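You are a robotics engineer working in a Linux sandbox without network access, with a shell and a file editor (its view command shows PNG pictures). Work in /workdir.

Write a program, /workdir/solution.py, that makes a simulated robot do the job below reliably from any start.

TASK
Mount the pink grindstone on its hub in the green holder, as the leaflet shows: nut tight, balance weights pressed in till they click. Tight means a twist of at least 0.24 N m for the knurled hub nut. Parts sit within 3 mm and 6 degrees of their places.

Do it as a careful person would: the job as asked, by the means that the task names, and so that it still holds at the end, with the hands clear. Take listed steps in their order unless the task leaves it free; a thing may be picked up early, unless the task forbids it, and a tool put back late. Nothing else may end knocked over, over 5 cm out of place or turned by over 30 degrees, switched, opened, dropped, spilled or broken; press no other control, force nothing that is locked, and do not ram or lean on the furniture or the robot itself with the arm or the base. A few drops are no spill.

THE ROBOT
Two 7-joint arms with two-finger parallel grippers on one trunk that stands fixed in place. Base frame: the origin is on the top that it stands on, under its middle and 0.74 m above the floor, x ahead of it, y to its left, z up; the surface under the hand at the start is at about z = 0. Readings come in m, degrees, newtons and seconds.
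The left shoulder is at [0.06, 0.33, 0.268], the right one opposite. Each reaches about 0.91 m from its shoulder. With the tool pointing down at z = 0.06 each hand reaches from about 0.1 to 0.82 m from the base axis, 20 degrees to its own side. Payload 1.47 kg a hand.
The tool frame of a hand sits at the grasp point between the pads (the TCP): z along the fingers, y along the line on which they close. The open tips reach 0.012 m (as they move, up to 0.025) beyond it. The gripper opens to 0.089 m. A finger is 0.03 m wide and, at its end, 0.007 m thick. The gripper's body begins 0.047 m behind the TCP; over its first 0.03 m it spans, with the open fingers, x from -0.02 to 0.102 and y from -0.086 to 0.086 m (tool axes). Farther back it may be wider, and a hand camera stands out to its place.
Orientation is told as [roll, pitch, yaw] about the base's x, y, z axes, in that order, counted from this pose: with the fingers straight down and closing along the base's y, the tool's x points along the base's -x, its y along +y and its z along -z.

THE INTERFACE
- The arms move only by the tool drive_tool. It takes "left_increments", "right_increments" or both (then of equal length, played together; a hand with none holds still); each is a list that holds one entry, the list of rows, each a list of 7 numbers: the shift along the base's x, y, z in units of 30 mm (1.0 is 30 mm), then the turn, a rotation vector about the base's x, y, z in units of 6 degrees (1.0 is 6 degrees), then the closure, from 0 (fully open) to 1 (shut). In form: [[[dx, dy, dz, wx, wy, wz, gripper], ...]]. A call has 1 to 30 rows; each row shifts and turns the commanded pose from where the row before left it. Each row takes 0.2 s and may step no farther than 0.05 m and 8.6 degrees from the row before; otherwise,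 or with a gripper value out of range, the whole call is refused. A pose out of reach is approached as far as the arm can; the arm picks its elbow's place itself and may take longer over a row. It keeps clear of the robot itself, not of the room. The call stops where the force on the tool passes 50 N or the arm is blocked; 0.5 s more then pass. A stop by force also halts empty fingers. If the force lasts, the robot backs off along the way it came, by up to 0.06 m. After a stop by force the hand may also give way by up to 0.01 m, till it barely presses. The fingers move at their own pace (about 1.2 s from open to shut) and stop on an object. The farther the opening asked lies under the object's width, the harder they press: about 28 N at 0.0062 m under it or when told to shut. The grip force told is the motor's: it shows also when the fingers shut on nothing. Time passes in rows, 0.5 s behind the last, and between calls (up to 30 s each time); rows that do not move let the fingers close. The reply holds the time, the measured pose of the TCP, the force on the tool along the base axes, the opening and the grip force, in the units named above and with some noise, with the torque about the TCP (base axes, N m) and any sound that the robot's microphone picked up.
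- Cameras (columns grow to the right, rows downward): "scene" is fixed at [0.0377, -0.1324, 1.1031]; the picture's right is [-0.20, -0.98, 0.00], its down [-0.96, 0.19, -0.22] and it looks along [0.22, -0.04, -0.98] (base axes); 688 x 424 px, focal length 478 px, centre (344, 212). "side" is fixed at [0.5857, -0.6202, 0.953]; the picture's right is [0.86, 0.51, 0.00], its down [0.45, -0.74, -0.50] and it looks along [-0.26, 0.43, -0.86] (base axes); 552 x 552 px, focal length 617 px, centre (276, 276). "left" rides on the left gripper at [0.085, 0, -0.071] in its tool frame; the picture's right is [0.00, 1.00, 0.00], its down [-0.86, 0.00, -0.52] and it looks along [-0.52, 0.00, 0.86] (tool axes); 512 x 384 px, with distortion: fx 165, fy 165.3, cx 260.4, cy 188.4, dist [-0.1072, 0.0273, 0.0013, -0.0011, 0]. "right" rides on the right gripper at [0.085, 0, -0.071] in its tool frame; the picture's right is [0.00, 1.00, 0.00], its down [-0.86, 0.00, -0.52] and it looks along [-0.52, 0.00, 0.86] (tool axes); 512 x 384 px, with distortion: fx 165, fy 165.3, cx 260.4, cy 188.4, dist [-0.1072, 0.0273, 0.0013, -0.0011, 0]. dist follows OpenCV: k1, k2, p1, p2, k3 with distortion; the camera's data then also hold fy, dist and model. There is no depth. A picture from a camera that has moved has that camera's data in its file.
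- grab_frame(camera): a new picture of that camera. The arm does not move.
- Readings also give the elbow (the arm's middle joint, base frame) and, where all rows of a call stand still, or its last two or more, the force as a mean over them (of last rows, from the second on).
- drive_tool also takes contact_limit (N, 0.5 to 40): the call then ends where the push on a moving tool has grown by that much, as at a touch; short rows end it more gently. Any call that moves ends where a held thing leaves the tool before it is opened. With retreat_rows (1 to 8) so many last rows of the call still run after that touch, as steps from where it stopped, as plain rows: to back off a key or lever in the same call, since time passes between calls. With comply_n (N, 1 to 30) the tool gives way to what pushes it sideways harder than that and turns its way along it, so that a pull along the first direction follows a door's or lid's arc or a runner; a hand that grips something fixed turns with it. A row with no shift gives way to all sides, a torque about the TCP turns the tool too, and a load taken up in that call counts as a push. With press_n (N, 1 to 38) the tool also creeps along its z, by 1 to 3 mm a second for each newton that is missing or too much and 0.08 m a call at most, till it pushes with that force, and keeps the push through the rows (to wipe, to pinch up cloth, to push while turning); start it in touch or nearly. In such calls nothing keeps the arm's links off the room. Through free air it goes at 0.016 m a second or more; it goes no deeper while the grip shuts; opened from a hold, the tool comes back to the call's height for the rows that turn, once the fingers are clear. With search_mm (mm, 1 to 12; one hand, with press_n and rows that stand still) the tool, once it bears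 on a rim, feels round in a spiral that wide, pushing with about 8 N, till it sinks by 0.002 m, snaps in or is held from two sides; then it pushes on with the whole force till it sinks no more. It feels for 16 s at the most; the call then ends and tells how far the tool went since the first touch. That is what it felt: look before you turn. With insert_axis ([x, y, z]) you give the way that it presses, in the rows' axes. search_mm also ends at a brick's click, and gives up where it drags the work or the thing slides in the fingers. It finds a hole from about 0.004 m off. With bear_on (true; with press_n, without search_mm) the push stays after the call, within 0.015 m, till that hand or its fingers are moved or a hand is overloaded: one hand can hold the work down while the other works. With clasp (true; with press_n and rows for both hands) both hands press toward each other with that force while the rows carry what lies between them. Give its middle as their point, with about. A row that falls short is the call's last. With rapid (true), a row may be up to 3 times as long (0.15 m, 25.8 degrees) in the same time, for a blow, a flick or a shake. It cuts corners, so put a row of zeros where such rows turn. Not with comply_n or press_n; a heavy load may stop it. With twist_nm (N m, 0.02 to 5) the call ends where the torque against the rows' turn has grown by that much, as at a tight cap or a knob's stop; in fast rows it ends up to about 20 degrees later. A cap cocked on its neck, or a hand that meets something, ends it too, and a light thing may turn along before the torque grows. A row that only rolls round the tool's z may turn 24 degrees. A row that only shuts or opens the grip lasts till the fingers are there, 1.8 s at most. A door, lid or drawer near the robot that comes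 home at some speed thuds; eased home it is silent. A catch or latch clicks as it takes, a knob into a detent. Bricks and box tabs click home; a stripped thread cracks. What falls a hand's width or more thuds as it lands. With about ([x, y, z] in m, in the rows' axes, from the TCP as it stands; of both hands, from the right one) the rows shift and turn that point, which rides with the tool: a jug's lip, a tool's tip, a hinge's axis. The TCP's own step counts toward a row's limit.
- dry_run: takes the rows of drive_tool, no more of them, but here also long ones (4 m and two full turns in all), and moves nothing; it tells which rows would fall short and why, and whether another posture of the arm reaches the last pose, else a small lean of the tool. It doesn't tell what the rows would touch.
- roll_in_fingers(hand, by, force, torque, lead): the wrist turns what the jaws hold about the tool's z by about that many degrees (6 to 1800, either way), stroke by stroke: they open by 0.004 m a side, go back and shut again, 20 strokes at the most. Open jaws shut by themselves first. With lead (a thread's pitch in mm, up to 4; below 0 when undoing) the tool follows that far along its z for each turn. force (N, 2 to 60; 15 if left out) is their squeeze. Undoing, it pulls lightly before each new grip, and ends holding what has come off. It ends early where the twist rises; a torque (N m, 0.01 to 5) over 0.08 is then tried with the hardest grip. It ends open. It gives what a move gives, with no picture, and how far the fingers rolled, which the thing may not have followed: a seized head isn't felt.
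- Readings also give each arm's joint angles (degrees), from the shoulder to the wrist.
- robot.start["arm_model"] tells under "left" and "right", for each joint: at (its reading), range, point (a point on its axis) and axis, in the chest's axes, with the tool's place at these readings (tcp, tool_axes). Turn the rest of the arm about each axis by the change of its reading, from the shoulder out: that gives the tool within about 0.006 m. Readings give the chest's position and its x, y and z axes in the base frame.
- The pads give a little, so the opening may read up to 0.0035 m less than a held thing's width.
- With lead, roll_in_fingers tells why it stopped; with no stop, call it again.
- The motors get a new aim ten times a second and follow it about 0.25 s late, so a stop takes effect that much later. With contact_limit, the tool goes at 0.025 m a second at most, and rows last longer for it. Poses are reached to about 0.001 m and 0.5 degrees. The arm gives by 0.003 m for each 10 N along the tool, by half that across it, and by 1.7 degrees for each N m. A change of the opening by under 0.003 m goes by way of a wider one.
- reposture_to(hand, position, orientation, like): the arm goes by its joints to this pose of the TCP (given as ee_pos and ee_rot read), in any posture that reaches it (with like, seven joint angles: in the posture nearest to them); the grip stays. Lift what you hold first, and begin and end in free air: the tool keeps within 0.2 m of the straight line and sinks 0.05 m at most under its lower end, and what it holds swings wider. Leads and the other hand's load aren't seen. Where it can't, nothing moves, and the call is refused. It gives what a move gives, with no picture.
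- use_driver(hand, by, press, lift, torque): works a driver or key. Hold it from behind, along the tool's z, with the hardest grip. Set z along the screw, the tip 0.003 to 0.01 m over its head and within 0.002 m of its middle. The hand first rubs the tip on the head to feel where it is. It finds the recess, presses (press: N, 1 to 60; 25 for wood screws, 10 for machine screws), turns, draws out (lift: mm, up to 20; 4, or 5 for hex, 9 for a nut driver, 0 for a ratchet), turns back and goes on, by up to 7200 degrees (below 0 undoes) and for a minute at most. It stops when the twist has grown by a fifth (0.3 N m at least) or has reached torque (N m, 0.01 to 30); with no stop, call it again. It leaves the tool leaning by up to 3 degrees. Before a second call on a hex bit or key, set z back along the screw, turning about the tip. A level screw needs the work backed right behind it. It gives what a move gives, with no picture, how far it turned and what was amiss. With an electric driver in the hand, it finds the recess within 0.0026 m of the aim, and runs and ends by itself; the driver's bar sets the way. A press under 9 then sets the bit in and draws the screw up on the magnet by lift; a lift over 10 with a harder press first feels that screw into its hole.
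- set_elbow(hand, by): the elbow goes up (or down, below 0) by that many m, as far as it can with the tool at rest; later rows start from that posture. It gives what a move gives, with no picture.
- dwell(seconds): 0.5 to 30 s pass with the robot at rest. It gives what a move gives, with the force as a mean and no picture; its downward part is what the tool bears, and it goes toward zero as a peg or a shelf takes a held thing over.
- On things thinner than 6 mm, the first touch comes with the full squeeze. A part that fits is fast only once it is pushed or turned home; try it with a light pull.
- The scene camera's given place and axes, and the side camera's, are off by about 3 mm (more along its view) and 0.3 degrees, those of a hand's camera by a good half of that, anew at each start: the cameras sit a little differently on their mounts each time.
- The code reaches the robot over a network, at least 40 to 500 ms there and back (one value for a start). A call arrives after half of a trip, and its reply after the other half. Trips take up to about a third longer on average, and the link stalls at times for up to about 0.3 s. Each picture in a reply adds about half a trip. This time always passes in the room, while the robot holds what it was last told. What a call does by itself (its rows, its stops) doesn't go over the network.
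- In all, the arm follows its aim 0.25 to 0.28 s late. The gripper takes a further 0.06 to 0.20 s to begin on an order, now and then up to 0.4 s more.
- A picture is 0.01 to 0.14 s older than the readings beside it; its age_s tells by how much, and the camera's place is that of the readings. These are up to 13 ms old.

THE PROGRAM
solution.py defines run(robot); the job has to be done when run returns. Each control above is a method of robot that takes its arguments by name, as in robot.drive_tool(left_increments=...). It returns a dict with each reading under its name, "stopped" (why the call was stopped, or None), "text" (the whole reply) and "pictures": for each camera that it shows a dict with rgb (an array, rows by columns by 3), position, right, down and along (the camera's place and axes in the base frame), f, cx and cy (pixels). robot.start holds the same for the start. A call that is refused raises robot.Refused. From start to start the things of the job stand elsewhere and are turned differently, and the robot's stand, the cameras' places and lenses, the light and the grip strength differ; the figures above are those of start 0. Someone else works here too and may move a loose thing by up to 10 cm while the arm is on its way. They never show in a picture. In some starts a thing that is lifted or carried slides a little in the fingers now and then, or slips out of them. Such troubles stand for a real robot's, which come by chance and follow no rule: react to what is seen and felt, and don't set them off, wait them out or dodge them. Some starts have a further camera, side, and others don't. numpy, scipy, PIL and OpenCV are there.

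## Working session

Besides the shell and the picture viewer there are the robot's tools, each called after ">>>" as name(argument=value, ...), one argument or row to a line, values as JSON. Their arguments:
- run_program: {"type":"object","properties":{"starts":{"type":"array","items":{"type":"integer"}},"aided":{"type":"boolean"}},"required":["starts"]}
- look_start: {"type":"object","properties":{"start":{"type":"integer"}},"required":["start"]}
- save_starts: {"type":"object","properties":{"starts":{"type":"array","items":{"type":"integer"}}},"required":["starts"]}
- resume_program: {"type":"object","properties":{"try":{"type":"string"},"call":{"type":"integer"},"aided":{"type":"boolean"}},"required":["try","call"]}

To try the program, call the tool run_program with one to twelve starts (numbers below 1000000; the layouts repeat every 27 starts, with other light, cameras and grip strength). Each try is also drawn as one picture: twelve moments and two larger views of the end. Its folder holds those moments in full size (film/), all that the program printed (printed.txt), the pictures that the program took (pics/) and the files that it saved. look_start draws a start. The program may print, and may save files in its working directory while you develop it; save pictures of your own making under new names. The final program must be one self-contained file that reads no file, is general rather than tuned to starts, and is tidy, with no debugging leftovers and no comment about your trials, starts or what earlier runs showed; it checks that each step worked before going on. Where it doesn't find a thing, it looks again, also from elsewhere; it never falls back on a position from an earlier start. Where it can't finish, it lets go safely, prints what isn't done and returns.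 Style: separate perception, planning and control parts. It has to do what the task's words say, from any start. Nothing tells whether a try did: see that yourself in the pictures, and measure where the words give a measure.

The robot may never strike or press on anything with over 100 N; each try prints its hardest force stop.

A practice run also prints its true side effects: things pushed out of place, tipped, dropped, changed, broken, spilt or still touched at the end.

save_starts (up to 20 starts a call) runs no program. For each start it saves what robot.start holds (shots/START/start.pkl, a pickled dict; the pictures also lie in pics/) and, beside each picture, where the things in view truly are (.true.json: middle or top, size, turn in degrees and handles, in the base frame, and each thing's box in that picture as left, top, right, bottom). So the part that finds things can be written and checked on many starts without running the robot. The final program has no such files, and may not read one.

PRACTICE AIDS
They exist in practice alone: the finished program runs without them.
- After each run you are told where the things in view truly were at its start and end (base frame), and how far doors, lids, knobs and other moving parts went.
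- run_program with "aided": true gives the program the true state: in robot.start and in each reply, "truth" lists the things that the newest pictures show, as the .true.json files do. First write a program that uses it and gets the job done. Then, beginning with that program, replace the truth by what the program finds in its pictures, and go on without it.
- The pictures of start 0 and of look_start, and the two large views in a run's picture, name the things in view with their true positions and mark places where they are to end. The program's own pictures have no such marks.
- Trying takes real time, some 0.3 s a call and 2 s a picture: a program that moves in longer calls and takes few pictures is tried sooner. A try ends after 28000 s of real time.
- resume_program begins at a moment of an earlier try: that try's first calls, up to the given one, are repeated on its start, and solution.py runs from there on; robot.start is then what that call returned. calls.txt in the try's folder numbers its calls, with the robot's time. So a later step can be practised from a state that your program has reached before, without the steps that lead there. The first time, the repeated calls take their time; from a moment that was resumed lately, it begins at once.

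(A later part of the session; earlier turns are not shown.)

```bash
cd /workdir; wc -l src/*; cat w/build.sh; cat src/p1_model.py
```

```text
   321 src/p1_model.py
   240 src/p2_perception.py
   194 src/p3_fit.py
   116 src/p4_find.py
   562 src/p5_planning.py
   256 src/p6_control.py
   159 src/p7_scout.py
   554 src/p8_job.py
  2402 total
#!/bin/bash
cd /workdir; cat src/p[0-9]*.py "$@" > solution.py; python3 -m py_compile solution.py && wc -l solution.py
"""Mounts a grindstone on its hub in the holder, in the order of the leaflet:
hub, blotter, stone, blotter, outer flange, nut, three balance weights.

The file has five parts: model, perception, planning, control and the job itself.
Lengths are in metres and angles in degrees, in the robot's base frame unless said otherwise.
"""
import contextlib
import itertools
from dataclasses import dataclass, field, replace
from functools import cache, partial

import cv2
import numpy as np
from scipy import ndimage
from scipy.optimize import least_squares
from scipy.spatial.distance import cdist
from scipy.spatial.transform import Rotation

# ======================================================================================
# Model: the parts, the bench and the robot
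# ======================================================================================

HANDS = ("left", "right")
UP = np.array([0.0, 0.0, 1.0])
TOOL_DOWN = np.diag([-1.0, 1.0, -1.0])


class Trouble(Exception):
    """The job cannot go on; the message tells what was seen or felt."""


class Setback(Trouble):
    """A step did not work, but may be tried again."""


def unit(vectors):
    return vectors / np.maximum(np.linalg.norm(vectors, axis=-1, keepdims=True), 1e-12)


def heading(angle):
    """Level unit vector(s) at an angle from the base's x."""
    angle = np.radians(angle)
    return np.stack([np.cos(angle), np.sin(angle), np.zeros_like(angle)], axis=-1)


def azimuth(vector):
    return np.degrees(np.arctan2(vector[..., 1], vector[..., 0]))


def wrap(angle, period=360.0):
    return (angle + period / 2) % period - period / 2


def turn(vector):
    """Rotation matrix of a rotation vector."""
    return Rotation.from_rotvec(np.array(vector, float), degrees=True).as_matrix()


def tool_rotation(pitch, yaw):
    """Tool axes with a level closing line; a positive pitch raises the hand's camera."""
    return turn(np.multiply.outer(yaw, UP)) @ turn([0, pitch, 0]) @ TOOL_DOWN


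def level_gap(a, b):
    return np.linalg.norm((a - b)[..., :2], axis=-1)


def lattice(*ranges):
    """All combinations of the values given for each coordinate, one to a row."""
    return np.stack(np.meshgrid(*ranges, indexing="ij"), axis=-1).reshape(-1, len(ranges))


def spaced(low, high, step):
    return np.linspace(low, high, int(np.ceil((high - low) / step - 1e-9)) + 1)


def other(hand):
    return HANDS[1 - HANDS.index(hand)]


@dataclass(frozen=True)
class Shape:
    """A turned part: its sections as (radius, bottom, top) from the foot up, and its bore's radius.

    `gripped` is the section that the fingers hold; `toppled` are the leans at which it rests if it falls over.
    """
    sections: tuple
    bore: float = 0.0
    gripped: int = 0
    toppled: tuple = ()

    @property
    def radius(self):
        return max(section[0] for section in self.sections)

    @property
    def height(self):
        return self.sections[-1][2]

    @property
    def grip_width(self):
        return 2 * self.sections[self.gripped][0]

    def rest_height(self, lean):
        """How high the middle of the foot is over the lowest point."""
        sine, cosine = np.sin(np.radians(lean)), np.cos(np.radians(lean))
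        return max(radius * sine - height * cosine for radius, *ends in self.sections for height in ends)


SHAPES = {
    "hub": Shape(((0.0165, 0.0, 0.012), (0.029, 0.012, 0.023), (0.0125, 0.023, 0.049),
                  (0.006, 0.049, 0.069)), gripped=2, toppled=(35, 90, 116)),
    "blotter": Shape(((0.029, 0.0, 0.002),), bore=0.013),
    "stone": Shape(((0.075, 0.0, 0.016),), bore=0.013),
    "flange": Shape(((0.029, 0.0, 0.012),), bore=0.013),
    "nut": Shape(((0.0145, 0.0, 0.018),), bore=0.0063, toppled=(90,)),
    "weight": Shape(((0.003, 0.0, 0.006), (0.006, 0.006, 0.023)), gripped=1, toppled=(90,)),
}
COUNTS = {"stone": 1, "blotter": 2, "flange": 1, "hub": 1, "nut": 1, "weight": 3}
STAND_HEIGHTS = {"stone": 0.030, "blotter": 0.020}

PLATE_HALF, PLATE_TOP = 0.055, 0.010
COLLAR_HALF, COLLAR_TOP = 0.0282, 0.044
HOLE_CIRCLE = 0.022
THREAD_LEAD_MM = 1.75

# Heights of the parts' feet in the finished stack.
HUB_SEAT, LOWER_BLOTTER_SEAT, STONE_SEAT, UPPER_BLOTTER_SEAT = 0.032, 0.055, 0.057, 0.073
FLANGE_SEAT, NUT_SEAT, NUT_START, WEIGHT_SEAT = 0.0743, 0.0863, 0.096, 0.079
SPIGOT_TOP, STUD_TOP = (HUB_SEAT + section[2] for section in SHAPES["hub"].sections[2:])

LEAFLET_WIDTH, LEAFLET_LENGTH, LEAFLET_SLOPE = 0.42, 0.305, 60.5
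# The bench top around the holder: towards the wall behind the leaflet, and to the left.
BENCH_DEPTH, BENCH_WIDTH = (-0.38, 0.45), (-0.60, 0.64)


@dataclass(eq=False)
class Part:
    """Where a part is believed to be: the middle of its foot and its axis from there.

    `span` is its width between the fingers that hold it.
    """
    kind: str
    foot: np.ndarray
    axis: np.ndarray = field(default_factory=UP.copy)
    mounted: bool = False
    span: float = 0.0

    @property
    def shape(self):
        return SHAPES[self.kind]

    @property
    def middle(self):
        return self.foot + self.axis * self.shape.height / 2

    @property
    def lean(self):
        return np.degrees(np.arctan2(level_gap(self.axis, 0), self.axis[2]))

    @property
    def lying(self):
        return self.lean > 45

    @property
    def ground(self):
        """The height of its lowest point."""
        return self.foot[2] - self.shape.rest_height(self.lean)

    @property
    def frame(self):
        """The least rotation that takes the base's z to the part's axis."""
        return turn(heading(azimuth(self.axis) + 90) * self.lean)

    def moved(self, rotation, shift):
        return replace(self, foot=rotation @ self.foot + shift, axis=rotation @ self.axis)

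    def flipped(self):
        """The part with its two ends swapped."""
        return replace(self, foot=self.foot + self.shape.height * self.axis, axis=-self.axis)

    def seen_from(self, rotation, origin):
        """The part in the axes of a tool."""
        return self.moved(rotation.T, -rotation.T @ origin)


@dataclass
class Place:
    """A spot on the bench with a direction."""
    origin: np.ndarray
    yaw: float

    def to_base(self, points):
        return np.asarray(points, float) @ turn(self.yaw * UP).T + self.origin

    def to_local(self, points):
        return (points - self.origin) @ turn(self.yaw * UP)


def leaflet_points(across, up):
    """Points of the sheet, in the axes of a Place at the middle of its lower edge."""
    slope = np.radians(LEAFLET_SLOPE)
    return np.stack(np.broadcast_arrays(up * np.cos(slope), across, up * np.sin(slope)), axis=-1)


def spheres(points, radius):
    """Obstacles are rows of x, y, z and radius."""
    points = np.reshape(points, (-1, 3))
    return np.column_stack([points, np.broadcast_to(radius, len(points))])


FULL_OPENING = 0.0888
FINGER_HALF = 0.0155
CAMERA_IN_TOOL = np.array([0.085, 0.0, -0.071])
MAST = np.vstack([
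    spheres(lattice(spaced(-0.10, 0.061, 0.02), [-0.017, 0.0, 0.017], [0.07, 0.088]), 0.016),
    spheres([0.0, 0.0, 0.025], 0.056),
    spheres(np.linspace([0.0, 0.0, 0.1], [-0.23, 0.0, 1.0], 26), 0.026)])


def tip_depth(opening):
    """How far the fingertips reach beyond the TCP."""
    return np.sqrt(0.055 ** 2 - (opening / 2 - 0.009) ** 2) - 0.03


def hand_boxes(narrow, wide):
    """Boxes (low and high corner, tool axes) that hold the hand at all openings in a range."""
    tip = tip_depth(np.clip(0.018, narrow, wide))
    inner, outer = narrow / 2, wide / 2
    finger = np.array([
        [[-FINGER_HALF, inner, tip - 0.011], [FINGER_HALF, outer + 0.007, tip]],
        [[-FINGER_HALF, inner, tip - 0.042], [FINGER_HALF, outer + 0.014, tip - 0.011]],
        [[-0.02, inner, tip - 0.068], [0.02, outer + 0.032, tip - 0.042]],
        [[-0.02, 0.02, -0.11], [0.02, 0.055 + 0.7 * outer, tip - 0.062]]])
    mirrored = np.sort(finger * [1, -1, 1], axis=1)
    body = np.array([
        [[-0.039, -0.054, -0.15], [0.039, 0.054, -0.052]],
        [[-0.06, -0.03, -0.125], [-0.03, 0.03, -0.08]],
        [[0.03, -0.022, -0.11], [0.113, 0.022, -0.062]],
        [[-0.046, -0.046, -0.25], [0.046, 0.046, -0.15]]])
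    return np.concatenate([finger, mirrored, body])


class Chain:
    """Kinematics of one arm; all methods work on many postures at once."""

    def __init__(self, start, hand):
        model = start["arm_model"][hand]
        axes, chest = np.array(start["chest axes"]), np.array(start["chest position"])
        self.reference = np.array(model["at"])
        self.limits = np.array(model["range"]).T
        self.points = np.array(model["point"]) @ axes + chest
        self.axes = unit(np.array(model["axis"]) @ axes)
        self.tcp = np.array(model["tcp"]) @ axes + chest
        self.tool = (np.array(model["tool_axes"]) @ axes).T
        self.shoulder = self.points[0]
        self.column = spheres(np.linspace(self.shoulder * [1, 1, 0], self.shoulder, 9),
                              [0.066, 0.056, 0.056, 0.056, 0.056, 0.056, 0.06, 0.075, 0.09])

    def forward(self, joints):
        """TCP, tool axes, and a point and the axis of each joint."""
        angles = np.atleast_2d(joints) - self.reference
        rotation, shift = np.tile(np.eye(3), (len(angles), 1, 1)), np.zeros((len(angles), 3))
        points, axes = [], []
        for point, axis, angle in zip(self.points, self.axes, angles.T):
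            points.append(rotation @ point + shift)
            axes.append(rotation @ axis)
            rotation = rotation @ turn(np.outer(angle, axis))
            shift = points[-1] - rotation @ point
        return (rotation @ self.tcp + shift, rotation @ self.tool,
                np.stack(points, axis=1), np.stack(axes, axis=1))

    def links(self, joints):
        """Spheres along the upper arm, the forearm and the wrist."""
        points = self.forward(joints)[2]
        spans = ((1, 3, [0.08] * 5), (3, 5, [0.08, 0.075, 0.065, 0.06, 0.06, 0.07]), (5, 6, [0.07, 0.05]))
        rows = []
        for first, last, radii in spans:
            for step, radius in enumerate(radii, 1):
                centre = points[:, first] + (points[:, last] - points[:, first]) * step / len(radii)
                rows.append(spheres(centre, radius))
        return np.stack(rows, axis=1)

    def seed(self, positions, rotations):
        """Elbow-up postures that face the poses."""
        joints = np.tile([0.0, 0.0, 0.0, 110.0, 0.0, 70.0, 0.0], (len(positions), 1))
        wrists = positions - 0.25 * rotations[:, :, 2]
        joints[:, 0] = azimuth(wrists - self.shoulder) * np.sign(self.axes[0, 2])
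        _, tool, _, axes = self.forward(joints)
        yaw = wrap(azimuth(rotations[:, :, 1]) - azimuth(tool[:, :, 1]))
        joints[:, 6] = yaw * np.sign(axes[:, 6, 2])
        return joints

    def solve(self, positions, rotations, joints):
        """Postures near the given ones that reach the poses, and the strain of each (inf: none)."""
        joints, mobility = joints.copy(), np.array([1.0, 1.0, 0.4, 1.0, 1.0, 1.0, 1.0])
        unsolved = np.arange(len(joints))
        for _ in range(30):
            tcp, tool, points, axes = self.forward(joints[unsolved])
            twist = Rotation.from_matrix(rotations[unsolved] @ tool.transpose(0, 2, 1)).as_rotvec()
            error = np.hstack([positions[unsolved] - tcp, 0.3 * twist])
            rates = np.concatenate([np.cross(axes, tcp[:, None] - points), 0.3 * axes], axis=2)
            rates *= mobility[:, None]
            normal = rates.transpose(0, 2, 1) @ rates + 2e-4 * np.eye(6)
            step = np.degrees(rates @ np.linalg.solve(normal, error[..., None]))[..., 0] * mobility
            step /= np.maximum(1.0, np.abs(step).max(axis=1, keepdims=True) / 20)
            joints[unsolved] = np.clip(joints[unsolved] + step, self.limits[0] + 3, self.limits[1] - 3)
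            unsolved = unsolved[np.linalg.norm(error, axis=1) > 3e-4]
            if not len(unsolved):
                break
        strain = self.strain(joints)
        strain[unsolved] = np.inf
        return joints, strain

    def strain(self, joints):
        """About 0 for an easy posture; 1 and more near a joint's end, twisted or stretched out."""
        room = np.minimum(joints - self.limits[0], self.limits[1] - joints)
        cramped = np.clip(1 - room / [30, 15, 30, 12, 30, 20, 30], 0, None) ** 2
        twisted = (joints[:, 2] / 70) ** 2 + (joints[:, 4] / 110) ** 2
        stretched = np.clip((55 - joints[:, 3]) / 15, 0, None) ** 2
        return 2.5 * cramped.sum(axis=1) + twisted + stretched
```

```bash
cd /workdir; cat src/p5_planning.py
```

```text
# ======================================================================================
# Planning: grips, postures and ways that keep clear of everything else
# ======================================================================================

YAWS = np.arange(0.0, 360.0, 15.0)
PITCHES = (0, 15, -15, 30, -30, 45, -45)
CARRY_HEIGHT = STUD_TOP + 0.022
CRADLE_HEIGHT = STUD_TOP + 0.038
JAW_ROOM = 0.014
LIFT_OFF = 0.008
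MOST_MOVED = 0.14
CRADLE_PITCH = 33.0
# How high the fingertips may meet the stone (see Cradle), each with a cost.
CRADLE_TOUCHES = ((-0.009, 0.0), (-0.005, 1.0), (0.007, 4.5))
FIXTURE_SIZES = {"crate": (0.103, 0.15, 0.103, 0.014), "block": (0.0625, 0.017, 0.011, 0.003),
                 "board": (0.08, 0.03, 0.006, 0.003)}


def part_spheres(part):
    """Points all over a part."""
    points = []
    for radius, bottom, top in part.shape.sections:
        for circle in spaced(0, radius, 0.012)[1:]:
            around = heading(spaced(0, 360, np.degrees((0.004 if circle == radius else 0.012) / circle))[1:])
            points += [around * circle + height * UP
                       for height in (spaced(bottom, top, 0.016) if circle == radius else [top])]
    return spheres(np.vstack(points) @ part.frame.T + part.foot, 0.0)


def stand_spheres(part):
    """The rest or the peg that a part lies on."""
    around = 0.026 * heading(YAWS) if part.kind == "stone" else 0.008 * heading(YAWS[::3])
    return spheres(part.foot + np.vstack([around - 0.008 * UP, 0.3 * around]), 0.008)


def slab_spheres(place, half_x, half_y, top, radius):
    step = max(0.008, 2 * radius)
    return spheres(place.to_base(lattice(spaced(-half_x, half_x, step), spaced(-half_y, half_y, step),
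                                         spaced(0, top, 0.05)[1:])), radius)


@dataclass
class Bench:
    """All that is known of the bench."""
    holder: Place
    leaflet: Place
    posts: list
    parts: list = field(default_factory=list)
    fixtures: dict = field(default_factory=dict)
    stands: list = field(default_factory=list)
    surveyed: bool = False

    def loose(self, kind=None):
        return [part for part in self.parts if not part.mounted and kind in (None, part.kind)]

    def stack(self, kind=None):
        return [part for part in self.parts if part.mounted and kind in (None, part.kind)]

    def unmounted(self, kind):
        return COUNTS[kind] - len(self.stack(kind))

    def misses(self, kind):
        return len(self.loose(kind)) < self.unmounted(kind)

    def note(self, found):
        """Takes in newly seen loose parts; one too many of a kind counts only if it can be a known one, moved."""
        def gap(first, second):
            return level_gap(first.middle, second.middle) if first.kind == second.kind else np.inf

        unseen = [part for part in self.loose() if all(gap(part, new) > 0.012 for new in found)]
        found = sorted(found, key=lambda new: min((gap(part, new) for part in self.loose()), default=1.0) > 0.012)
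        self.parts = self.stack() + unseen
        for new in found:
            if not self.misses(new.kind):
                moved = min(unseen, key=partial(gap, new), default=None)
                if moved is None or gap(moved, new) > MOST_MOVED:
                    continue
                unseen.remove(moved)
                self.parts.remove(moved)
            self.parts.append(new)
            if abs(new.foot[2] - STAND_HEIGHTS.get(new.kind, np.inf)) < 0.002:
                stand = stand_spheres(new)
                self.stands = [old for old in self.stands if level_gap(old[0], stand[0]) > 0.005] + [stand]

    def bounds(self):
        corners = self.holder.to_base(lattice(BENCH_DEPTH, BENCH_WIDTH, [0.0]))
        return corners.min(axis=0), corners.max(axis=0)

    def open_at(self, points):
        """Where neither the leaflet nor the robot takes up the bench."""
        local = self.leaflet.to_local(points)
        free = self.covers(points, 0.02) & ((local[..., 0] < 0) | (np.abs(local[..., 1]) > LEAFLET_WIDTH / 2 + 0.01))
        for post in self.posts:
            free &= level_gap(points, post) > 0.078
        return free

    def levels(self, kind, points):
        """The heights at which a loose part may rest, each with where that is."""
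        aside = level_gap(points, self.holder.origin)
        nearest = COLLAR_HALF if kind == "blotter" else PLATE_HALF
        yield 0.0, np.abs(self.holder.to_local(points)[..., :2]).max(axis=-1) > nearest
        if kind in STAND_HEIGHTS:
            yield STAND_HEIGHTS[kind], aside > PLATE_HALF
        if self.stack("stone"):
            yield UPPER_BLOTTER_SEAT, (aside > SHAPES["flange"].radius + 0.004) & (aside < SHAPES["stone"].radius)

    def covers(self, points, margin):
        local = self.holder.to_local(points)
        return ((local[..., 0] > BENCH_DEPTH[0] + margin) & (local[..., 0] < BENCH_DEPTH[1] - margin)
                & (local[..., 1] > BENCH_WIDTH[0] + margin) & (local[..., 1] < BENCH_WIDTH[1] - margin))

    def wall_room(self, points):
        """Distance from the walls behind and to the right, and from the things on the next bench."""
        local = self.holder.to_local(points)
        return np.min([BENCH_DEPTH[1] - local[..., 0], local[..., 1] - BENCH_WIDTH[0],
                       BENCH_WIDTH[1] + 0.3 - local[..., 1]], axis=0)

    def obstacles(self, without=()):
        sheet = lattice(spaced(-LEAFLET_WIDTH / 2, LEAFLET_WIDTH / 2, 0.02), spaced(0, LEAFLET_LENGTH, 0.02))
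        rows = [MAST, spheres(self.leaflet.to_base(leaflet_points(*sheet.T)), 0.014),
                slab_spheres(self.holder, PLATE_HALF, PLATE_HALF, PLATE_TOP, 0.0),
                slab_spheres(self.holder, COLLAR_HALF, COLLAR_HALF, COLLAR_TOP, 0.0),
                spheres(self.holder.to_base(lattice([-0.044, 0.044], [-0.044, 0.044], [PLATE_TOP])), 0.007)]
        rows += [slab_spheres(place, *FIXTURE_SIZES[name]) for name, place in self.fixtures.items()]
        if not self.surveyed:
            blanket = lattice(spaced(*BENCH_DEPTH, 0.04), spaced(*BENCH_WIDTH, 0.04), [0.055])
            rows.append(spheres(self.holder.to_base(blanket + np.outer(blanket[:, 0] > 0.2, 0.045 * UP)), 0.02))
        return np.vstack(rows + self.stands + [part_spheres(part) for part in self.parts if part not in without])


@dataclass
class Stance:
    """A pose of a hand in free air, with the arm's posture there."""
    hand: str
    position: np.ndarray
    rotation: np.ndarray
    joints: np.ndarray
    cost: float = 0.0


@dataclass
class Cradle:
    """How both hands hold the stone, which is too wide for one: the open fingers slope in towards it.

    `touch` is the height of the fingertips' corners over the stone's underside. Below zero the stone
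    lies on the fingers; above zero, for where there is no room beneath, they clasp its side.
    On the way to the holder the whole hold turns by `swing`.
    """
    opening: float
    touch: float
    bearings: dict
    swing: float = 0.0

    @property
    def half_angle(self):
        return np.degrees(np.arcsin(self.opening / SHAPES["stone"].grip_width))

    @property
    def underlap(self):
        return max(-self.touch, 0) * np.tan(np.radians(CRADLE_PITCH))

    @property
    def free_gap(self):
        return self.underlap + 0.005

    def pose(self, hand, foot, gap):
        """A hand's pose at `gap` from a stone."""
        bearing = self.bearings[hand]
        rotation = tool_rotation(CRADLE_PITCH, bearing)
        reach = SHAPES["stone"].radius * np.cos(np.radians(self.half_angle)) - self.underlap + gap
        corner = [FINGER_HALF, 0.0, tip_depth(self.opening)]
        return foot + reach * heading(bearing) + self.touch * UP - rotation @ corner, rotation


def carried(foot, height=CARRY_HEIGHT):
    """The point over a place at the height at which parts are carried."""
    return foot * [1, 1, 0] + height * UP


def backing(rotations, rise):
    """The way back along the fingers that raises the hand by so much."""
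    return rotations[..., 2] * rise / np.minimum(rotations[..., 2:, 2], -0.4)


def pitch_of(held):
    """The tool's pitch at which a held part is upright."""
    return np.degrees(np.arctan2(held.axis[0], -held.axis[2]))


def held_part(kind, pitch, across, height):
    """A part in the tool's axes: its axis meets the fingers' ends at `across`, at `height` over its foot."""
    axis, width = tool_rotation(pitch, 0.0).T @ UP, SHAPES[kind].grip_width
    return Part(kind, np.array([across, 0.0, tip_depth(width)]) - height * axis, axis, span=width)


def grips(part):
    """Ways to hold a part such that it can be mounted from there, each with a cost."""
    if part.kind == "weight":
        # Near the fingers' side, and leaning away from it: the nut stands right beside the hole.
        for lean, side in itertools.product((45, 35) if part.lying else (0, 15, 28, 40), (1, -1)):
            across = FINGER_HALF - 0.005 / np.cos(np.radians(lean))
            sink = (FINGER_HALF + across) * np.sin(np.radians(lean))
            height = 0.0125 if part.lying else max(0.0105, 0.002 + sink)
            yield held_part("weight", side * lean, side * across, height), 0 if part.lying else (lean / 22) ** 2
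        return
    if part.kind == "nut" and part.lying:
        yield from ((held_part("nut", pitch, 0.0, 0.004), 0) for pitch in (45, -45, 35, -35))
        return
    fallen_card = part.kind == "blotter" and (part.lean > 8 or abs(part.foot[2] - STAND_HEIGHTS["blotter"]) > 0.004)
    if fallen_card and part.lean < 8:
        # The pads ride over card that lies flat; the fingers' bare corners, which stand farther apart, catch its edge.
        for pitch in (35, -35, 45, 25, -25):
            held = held_part("blotter", pitch, -np.sign(pitch) * FINGER_HALF, -0.0005)
            yield replace(held, span=held.span - 0.002), float(abs(pitch) < 30)
        return
    lowest = {"hub": 0.029, "flange": 0.0025, "nut": 0.005, "blotter": -min(0.004, part.foot[2] - 0.0003)}[part.kind]
    holds = [(pitch, -0.009 * np.clip(pitch / 30, -1, 1), (pitch / 25) ** 2) for pitch in PITCHES]
    holds += [(side * pitch, -side * 0.0105, 1.5) for pitch in (0, 15) for side in (1, -1) if fallen_card]
    for pitch, across, cost in holds:
        height = lowest + (FINGER_HALF - abs(across)) * np.sin(np.radians(abs(pitch)))
        yield held_part(part.kind, pitch, across, height), cost


def end_grips(part):
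    """Ways to hold a lying part from end to end, near a corner of the fingers."""
    inset, length = 0.53 * part.shape.radius, part.shape.height
    for side, end in itertools.product((1, -1), repeat=2):
        foot = np.array([side * (FINGER_HALF - inset), -end * length / 2, tip_depth(length) - inset])
        yield Part(part.kind, foot, np.array([0.0, end, 0.0]), span=length), 2.5


def section_grips(part, section, lean):
    """Ways to hold a toppled part across one of its sections, such that it can be set down with the given lean."""
    shape, across = part.shape, spaced(-0.0105, 0.0105, 0.0015)[:, None]
    radius, bottom, top = section
    middle, tip = (bottom + top) / 2, tip_depth(2 * radius)
    # The fingers' corners stay over the bench in both poses, and over a wider section beneath.
    floors = [(rest, shape.rest_height(rest) + middle * np.cos(np.radians(rest))) for rest in (part.lean, lean)]
    leans, rooms = np.transpose(floors + [(0.0, middle - bottom - 0.002)] * (radius < shape.radius))
    for slant, side in itertools.product(PITCHES, (1, -1)):
        pitch = side * ((part.lean + lean) / 2 + slant)
        tilts = np.radians(pitch - side * leans)
        camera_heights = rooms + CAMERA_IN_TOOL[0] * np.sin(tilts) + (tip - CAMERA_IN_TOOL[2]) * np.cos(tilts)
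        if np.cos(tilts).min() < 0.3 or camera_heights[:2].min() < 0.03:
            continue
        sinks = FINGER_HALF * np.abs(np.sin(tilts)) + across * np.sin(tilts)
        depths = np.minimum(((rooms - 0.0015 - sinks) / np.cos(tilts)).min(axis=1), 0.008)
        best, axis = np.argmax(depths - 0.1 * np.abs(across[:, 0])), tool_rotation(pitch, 0.0).T @ UP
        if depths[best] > -0.2 * (top - bottom):
            foot = np.array([across[best, 0], 0.0, tip - depths[best]]) - middle * axis
            yield Part(part.kind, foot, axis, span=2 * radius), (slant / 25) ** 2 - 400 * min(depths[best], 0)


def bench_grips(part, lean):
    """Ways to hold a toppled part, only to set it down elsewhere with the given lean."""
    if lean == round(part.lean) == 90:
        yield from end_grips(part)
    for section in sorted({part.shape.sections[part.shape.gripped], max(part.shape.sections)}):
        yield from section_grips(part, section, lean)


def pick_rotations(part, held):
    """Tool axes with which a part that lies as it does comes to be held in the given way."""
    if abs(held.axis[1]) > 0.7:
        return np.array([tool_rotation(pitch, azimuth(part.axis * held.axis[1]) - 90) for pitch in PITCHES])
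    yaws = azimuth(part.axis) + np.array([0.0, 180.0] if part.lying else [0.0, 180.0, 15.0, 195.0, -15.0, 165.0])
    return part.frame @ tool_rotation(pitch_of(held), yaws if 10 < part.lean < 170 else YAWS)


def crowding(clearance, least=0.002):
    """The cost of passing close to something."""
    return np.where(clearance < least, np.inf, 3 * np.exp(-np.maximum(clearance - least, 0) / 0.005))


class Planner:
    def __init__(self, chains, bench):
        self.chains, self.bench = chains, bench
        self.columns = np.vstack([chain.column for chain in chains.values()])

    def supposing(self, gone, come=()):
        """A planner for the bench as it will be when some parts have gone from it and others have come."""
        parts = [part for part in self.bench.parts if part not in gone] + list(come)
        return Planner(self.chains, replace(self.bench, parts=parts))

    def obstacles(self, without=()):
        return np.vstack([self.bench.obstacles(without), self.columns])

    def obstacles_round_stack(self):
        obstacles = self.obstacles([part for part in self.bench.parts
                                    if level_gap(part.middle, self.bench.holder.origin) < 0.03])
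        return obstacles[level_gap(obstacles[:, :3], self.bench.holder.origin) > 0.045]

    def arm_spheres(self, hand, joints):
        """Spheres that hold an arm and its hand in all the given postures."""
        chain = self.chains[hand]
        tcp, tool, _, _ = chain.forward(joints)
        rows = [spheres(tcp + tool @ centre, radius) for centre, radius in (
            ([0, 0, -0.01], 0.06), ([0, 0, -0.08], 0.085), ([0, 0, -0.15], 0.06), (CAMERA_IN_TOOL, 0.045))]
        return np.vstack(rows + [chain.links(joints).reshape(-1, 4)])

    def clearance(self, hand, positions, rotations, joints, boxes, obstacles, held=None):
        """For each pose, the least distance of arm, hand and held part from the obstacles."""
        centres, halves = boxes.mean(axis=1), (boxes[:, 1] - boxes[:, 0]) / 2
        chain = self.chains[hand]
        apart = np.vstack([obstacles[level_gap(obstacles[:, :3], chain.shoulder) > 0.001],
< truncated lines 308-324 >
...tom, top)) - radii + 0.0015
                         for radius, bottom, top in held.shape.sections]
            least.append(np.concatenate(gaps).min())
        return np.array(least)

    def postures(self, hand, positions, rotations):
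        """For each pose the easiest posture, and its strain."""
        chain = self.chains[hand]
        seeds = chain.seed(positions, rotations)
        seeds = np.vstack([seeds, seeds * [1, 1, 1, 1, 1, 1, -1]])
        joints, strain = chain.solve(np.tile(positions, (2, 1)), np.tile(rotations, (2, 1, 1)), seeds)
        best = np.arange(len(positions)) + len(positions) * strain.reshape(2, -1).argmin(axis=0)
        return joints[best], strain[best]

    def stances(self, hand, positions, rotations, ways, boxes, obstacles, held=None, least=0.002):
        """The stances at `ways` from the poses from which the hand can go straight to them."""
        low, strain = self.postures(hand, positions, rotations)
        reached = np.isfinite(strain)
        if not reached.any():
            return []
        positions, rotations, ways, low, strain = (
            values[reached] for values in (positions, rotations, ways + 0 * positions, low, strain))
        high, high_strain = self.chains[hand].solve(positions + ways, rotations, low)
        room = np.min([self.clearance(hand, positions + share * ways, rotations, low + share * (high - low),
                                      boxes, obstacles, held if share > 0.1 else None)
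                       for share in ((0.0, 0.12, 0.25, 0.42, 0.6, 1.0) if ways.any() else (0.0,))], axis=0)
        costs = np.maximum(strain, high_strain) + crowding(room, least) + (np.abs(high - low).max(axis=1) / 50) ** 4
        return [Stance(hand, *entry) for entry in zip(positions + ways, rotations, high, costs) if entry[-1] < 8]

    def placings(self, hand, held, seats):
        """Stances above the seats (foot and tool yaw) from which a held part can be set down upright."""
        feet, yaws = (np.array(column) for column in zip(*seats))
        rotations, width = tool_rotation(pitch_of(held), yaws), held.span
        return self.stances(hand, feet - rotations @ held.foot, rotations, carried(feet) - feet,
                            hand_boxes(width, width + JAW_ROOM), self.obstacles_round_stack())

    def pickings(self, hand, part, held):
        """Stances from which a hand can go straight down to grip a part in the given way."""
        rotations, width = pick_rotations(part, held), held.span
        beneath = self.bench.stack() if level_gap(part.foot, self.bench.holder.origin) < 0.012 else []
        obstacles = self.obstacles([part] + beneath)
        among = partial(self.stances, hand, part.foot - rotations @ held.foot, rotations,
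                        backing(rotations, max(CARRY_HEIGHT - part.foot[2], 0.05)), hand_boxes(width, width + JAW_ROOM))
        if (stances := among(obstacles, held)) or part.kind != "blotter":
            return stances
        # If need be, the fingertips come down on the board or the plate that a fallen blotter lies on.
        higher = obstacles[obstacles[:, 2] + obstacles[:, 3] > PLATE_TOP + 0.001]
        return [replace(stance, cost=stance.cost + 5) for stance in among(higher, held)]

    def settings(self, places, hand, held):
        """Stances from which a held part can be set down, for the first few of the places (with costs) that suit."""
        options = ([replace(stance, cost=stance.cost + cost) for stance in self.pickings(hand, place, held)]
                   for place, cost in places)
        return [stance for stances in itertools.islice(filter(None, options), 3) for stance in stances]

    def picking(self, part, ways, onward=None, spoilt=()):
        """The best stance above a part and which of the ways to grip it from there, or None.

        `onward` gives for a hand and a grip the stances that the part may go to; `spoilt` are stances that failed.
        """
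        best = None
        for (held, grip_cost), hand in itertools.product(sorted(ways, key=lambda way: way[1]), HANDS):
            if best is not None and best[0].cost <= grip_cost + 0.1:
                break
            stances = [replace(stance, cost=stance.cost + 4 * failures) for stance in self.pickings(hand, part, held)
                       if (failures := sum(alike(stance, bad) for bad in spoilt)) < 2]
            later = [stance.cost for stance in onward(hand, held)] if stances and onward else [0.0]
            if stances and later:
                stance = cheapest(stances)
                stance.cost += grip_cost + min(later)
                if best is None or stance.cost < best[0].cost:
                    best = stance, held
        return best

    def pressings(self, point, yaws, opening):
        """Stances over the stack from which the fingertips can go straight down to a point."""
        positions = np.tile(point + tip_depth(opening) * UP, (len(yaws), 1))
        return [stance for hand in HANDS for stance in self.stances(
            hand, positions, tool_rotation(0.0, yaws), carried(point) + 0.01 * UP - point,
            hand_boxes(opening, opening + JAW_ROOM), self.obstacles_round_stack())]

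    def later_effort(self, part, ways, onward=None):
        """The cost of taking up a part in one of the given ways once the stone is on the hub."""
        stone = Part("stone", self.bench.holder.origin + STONE_SEAT * UP, mounted=True)
        planner = self.supposing(self.bench.loose("stone") + self.bench.stack("stone"), [stone])
        plan = planner.picking(part, ways, onward)
        return plan[0].cost if plan else np.inf

    def handy_places(self, kind, lean, onward=None):
        """A part as it would rest with a lean at spots with room all round, and the cost of going on from each."""
        spots = self.bench.holder.to_base(lattice(spaced(-0.16, 0.1, 0.02), spaced(-0.3, 0.4, 0.02), [0.0]))
        obstacles = self.obstacles()
        room = sphere_gaps(spheres(spots, 0.0), obstacles[obstacles[:, 2] < 0.25] * [1, 1, 0, 1])
        way = level_gap(spots, self.bench.holder.origin)
        merit = np.minimum(room, 0.09) - 0.1 * way - (way < 0.17)
        places = []
        for _ in range(7):
            spot = spots[merit.argmax()]
            merit[level_gap(spots, spot) < 0.07] -= 1
            places += resting_poses(kind, spot, lean, 45.0)
        courses = [([(held, cost + 2) for held, cost in grips(places[0])], onward and cache(onward))]
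        if lean:
            next_lean = 90 if lean == 180 else 0
            courses.append((list(bench_grips(places[0], next_lean)),
                            cache(partial(self.settings, self.handy_places(kind, next_lean, onward)))))
        efforts = [min(self.later_effort(place, *course) for course in courses) for place in places]
        return [(places[index], efforts[index]) for index in np.argsort(efforts) if np.isfinite(efforts[index])]

    def swing(self, stance, centre, angle, opening):
        """The easier of the two turns by an angle about the vertical through a centre, or None."""
        boxes, obstacles, costs = hand_boxes(opening, opening + JAW_ROOM), self.obstacles_round_stack(), {}
        for whole in (angle, -angle):
            joints, costs[whole] = stance.joints[None], 0.0
            for rotation in turn(np.outer(np.linspace(0, whole, 8), UP))[:, None]:
                pose = centre + rotation @ (stance.position - centre), rotation @ stance.rotation
                joints, strain = self.chains[stance.hand].solve(*pose, joints)
                room = self.clearance(stance.hand, *pose, joints, boxes, obstacles)
                costs[whole] = max(costs[whole], (strain + crowding(room))[0])
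        best = min(costs, key=costs.get)
        return best if costs[best] < 6 else None

    def outlooks(self, hand, eyes, pitches, opening, yaws=YAWS):
        """Stances that put the hand's camera at one of the given places, the first ones for choice."""
        found = []
        for rank, eye in enumerate(eyes):
            rotations = np.vstack([tool_rotation(pitch, yaws) for pitch in pitches])
            stances = self.stances(hand, eye - rotations @ CAMERA_IN_TOOL, rotations, np.zeros(3),
                                   hand_boxes(opening, opening), self.obstacles(), least=0.012)
            found += [replace(stance, cost=stance.cost + 0.5 * rank) for stance in stances]
            if found and cheapest(found).cost < 0.5 * (rank + 1):
                break
        return found

    def rests(self, hand):
        """Stances high up round the shoulder, with the arm drawn in more or less."""
        radii, bearings = lattice([0.27, 0.19], np.arange(-120.0, 121.0, 20.0)).T
        positions = self.chains[hand].shoulder + radii[:, None] * heading(bearings) + np.outer(0.31 - radii, UP)
        return self.stances(hand, positions, tool_rotation(0.0, bearings + 180), np.zeros(3),
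                            hand_boxes(0.0, FULL_OPENING), self.obstacles(), least=0.03)

    def routes(self, start, goal, opening, held, others):
        """Lists of stances by which an arm gets to a goal with room to spare, the shortest first."""
        hand, chain = goal.hand, self.chains[goal.hand]
        obstacles, boxes = np.vstack([self.obstacles(), others]), hand_boxes(opening, opening)
        nodes, checked = [start, goal], {}

        def clear(first, second):
            if (first, second) not in checked:
                joints = sweep([nodes[first].joints, nodes[second].joints])
                positions, rotations, _, _ = chain.forward(joints)
                room = self.clearance(hand, positions, rotations, joints, boxes, obstacles, held)
                checked[first, second] = room.min() >= min(0.015, room[0] - 0.003 if first == 0 else 1,
                                                           room[-1] - 0.003 if second == 1 else 1)
            return checked[first, second]

        if clear(0, 1):
            yield [goal]
        for end, rise in itertools.product((start, goal), (0.05, 0.12, 0.2)):
            joints, strain = chain.solve(end.position[None] + rise * UP, end.rotation[None], end.joints[None])
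            if np.isfinite(strain[0]):
                nodes.append(Stance(hand, end.position + rise * UP, end.rotation, joints[0]))
        nodes += self.rests(hand)[::3]
        lengths = [[60 + np.abs(a.joints - b.joints) @ [1, 1, 1, 1, 0.5, 0.5, 0.3] for b in nodes] for a in nodes]
        ways = [(0, *vias, 1) for count in (1, 2, 3) for vias in itertools.permutations(range(2, len(nodes)), count)]
        for way in sorted(ways, key=lambda way: sum(lengths[a][b] for a, b in zip(way, way[1:]))):
            if all(clear(a, b) for a, b in zip(way, way[1:])):
                yield [nodes[index] for index in way[1:]]

    def cradle_costs(self, cradle, foot, obstacles):
        """The cost of holding the stone at a place, for each pair of the cradle's bearings."""
        boxes, top = hand_boxes(cradle.opening, cradle.opening), carried(foot, CRADLE_HEIGHT)
        costs, links = [], []
        for hand in HANDS:
            joints, strain = self.postures(hand, *cradle.pose(hand, top, cradle.free_gap))
            room = np.inf
            for share, gap in ((1.0, cradle.free_gap), (0.4, cradle.free_gap), (0.0, cradle.free_gap), (0.0, 0.0)):
                positions, rotations = cradle.pose(hand, foot + share * (top - foot), gap)
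                joints, more = self.chains[hand].solve(positions, rotations, joints)
                straight_wrist = np.clip((22 - joints[:, 5]) / 14, 0, None) ** 2
                strain = np.maximum(strain, more + straight_wrist)
                room = np.minimum(room, self.clearance(hand, positions, rotations, joints, boxes, obstacles))
            costs.append(strain + crowding(room))
            links.append(self.chains[hand].links(joints))
        between = np.array([[sphere_gaps(left, right).min() for right in links[1]] for left in links[0]])
        return costs[0][:, None] + costs[1] + crowding(between / 4)

    def cradling(self, stone, spoilt=()):
        """The best way to take the stone to the holder between both hands, or None."""
        bearings = np.arange(0.0, 181.0, 5.0)
        seat = self.bench.holder.origin + (STONE_SEAT - 0.006) * UP
        best, best_cost = None, 17.0
        for (touch, extra), opening in itertools.product(CRADLE_TOUCHES, (0.085, 0.068, 0.052)):
            if best_cost < extra + 1.5:
                break
            cradle = Cradle(opening, touch, {"left": bearings, "right": bearings + 180})
            stance_angle = cradle.half_angle - np.abs(bearings[:, None] - bearings) / 2
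            taking = (self.cradle_costs(cradle, stone.foot, self.obstacles([stone])) + extra
                      + np.where(stance_angle > 10, (np.maximum(32 - stance_angle, 0) / 12) ** 2, np.inf)
                      + np.abs(bearings[:, None] - bearings) / 20)
            for bad in spoilt:
                taking[np.abs(bearings - bad.bearings["left"]) < 12] += 4
            passing, setting = (
                np.pad(self.cradle_costs(cradle, foot, self.obstacles(self.bench.stack() + [stone])), len(bearings),
                       constant_values=np.inf) for foot in (carried((stone.foot + seat) / 2, CRADLE_HEIGHT), seat))
            for steps in range(-14, 15):
                half, whole = (slice(len(bearings) + lag, 2 * len(bearings) + lag) for lag in (steps // 2, steps))
                costs = taking + 0.1 * passing[half, half] + setting[whole, whole] + abs(steps) / 7
                if costs.min() < best_cost:
                    left, right = bearings[list(np.unravel_index(costs.argmin(), costs.shape))]
                    best = Cradle(opening, touch, {"left": left, "right": right + 180}, 5.0 * steps)
                    best_cost = costs.min()
        return best

    def stance_at(self, hand, position, rotation):
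        return Stance(hand, position, rotation, self.postures(hand, position[None], rotation[None])[0][0])


def sphere_gaps(first, second):
    """For each of the first spheres, the gap to the nearest of the second."""
    return (cdist(first[:, :3], second[:, :3]) - second[:, 3]).min(axis=1) - first[:, 3]


def sweep(postures):
    """Postures along straight ways of the joints from one to the next."""
    return np.vstack([np.linspace(a, b, 3 + int(np.abs((b - a) * [1, 1, 1, 1, 0.6, 0.6, 0.3]).max() / 4))
                      for a, b in zip(postures, postures[1:])])


def cheapest(stances):
    return min(stances, key=lambda stance: stance.cost)


def by_cost(stances, joints):
    """The stances in order of cost, with the way there from the given postures of the arms."""
    return sorted(stances, key=lambda stance: stance.cost + np.abs(stance.joints - joints[stance.hand]).max() / 300)


def alike(first, second):
    return first.hand == second.hand and np.trace(first.rotation.T @ second.rotation) > 2.8
```

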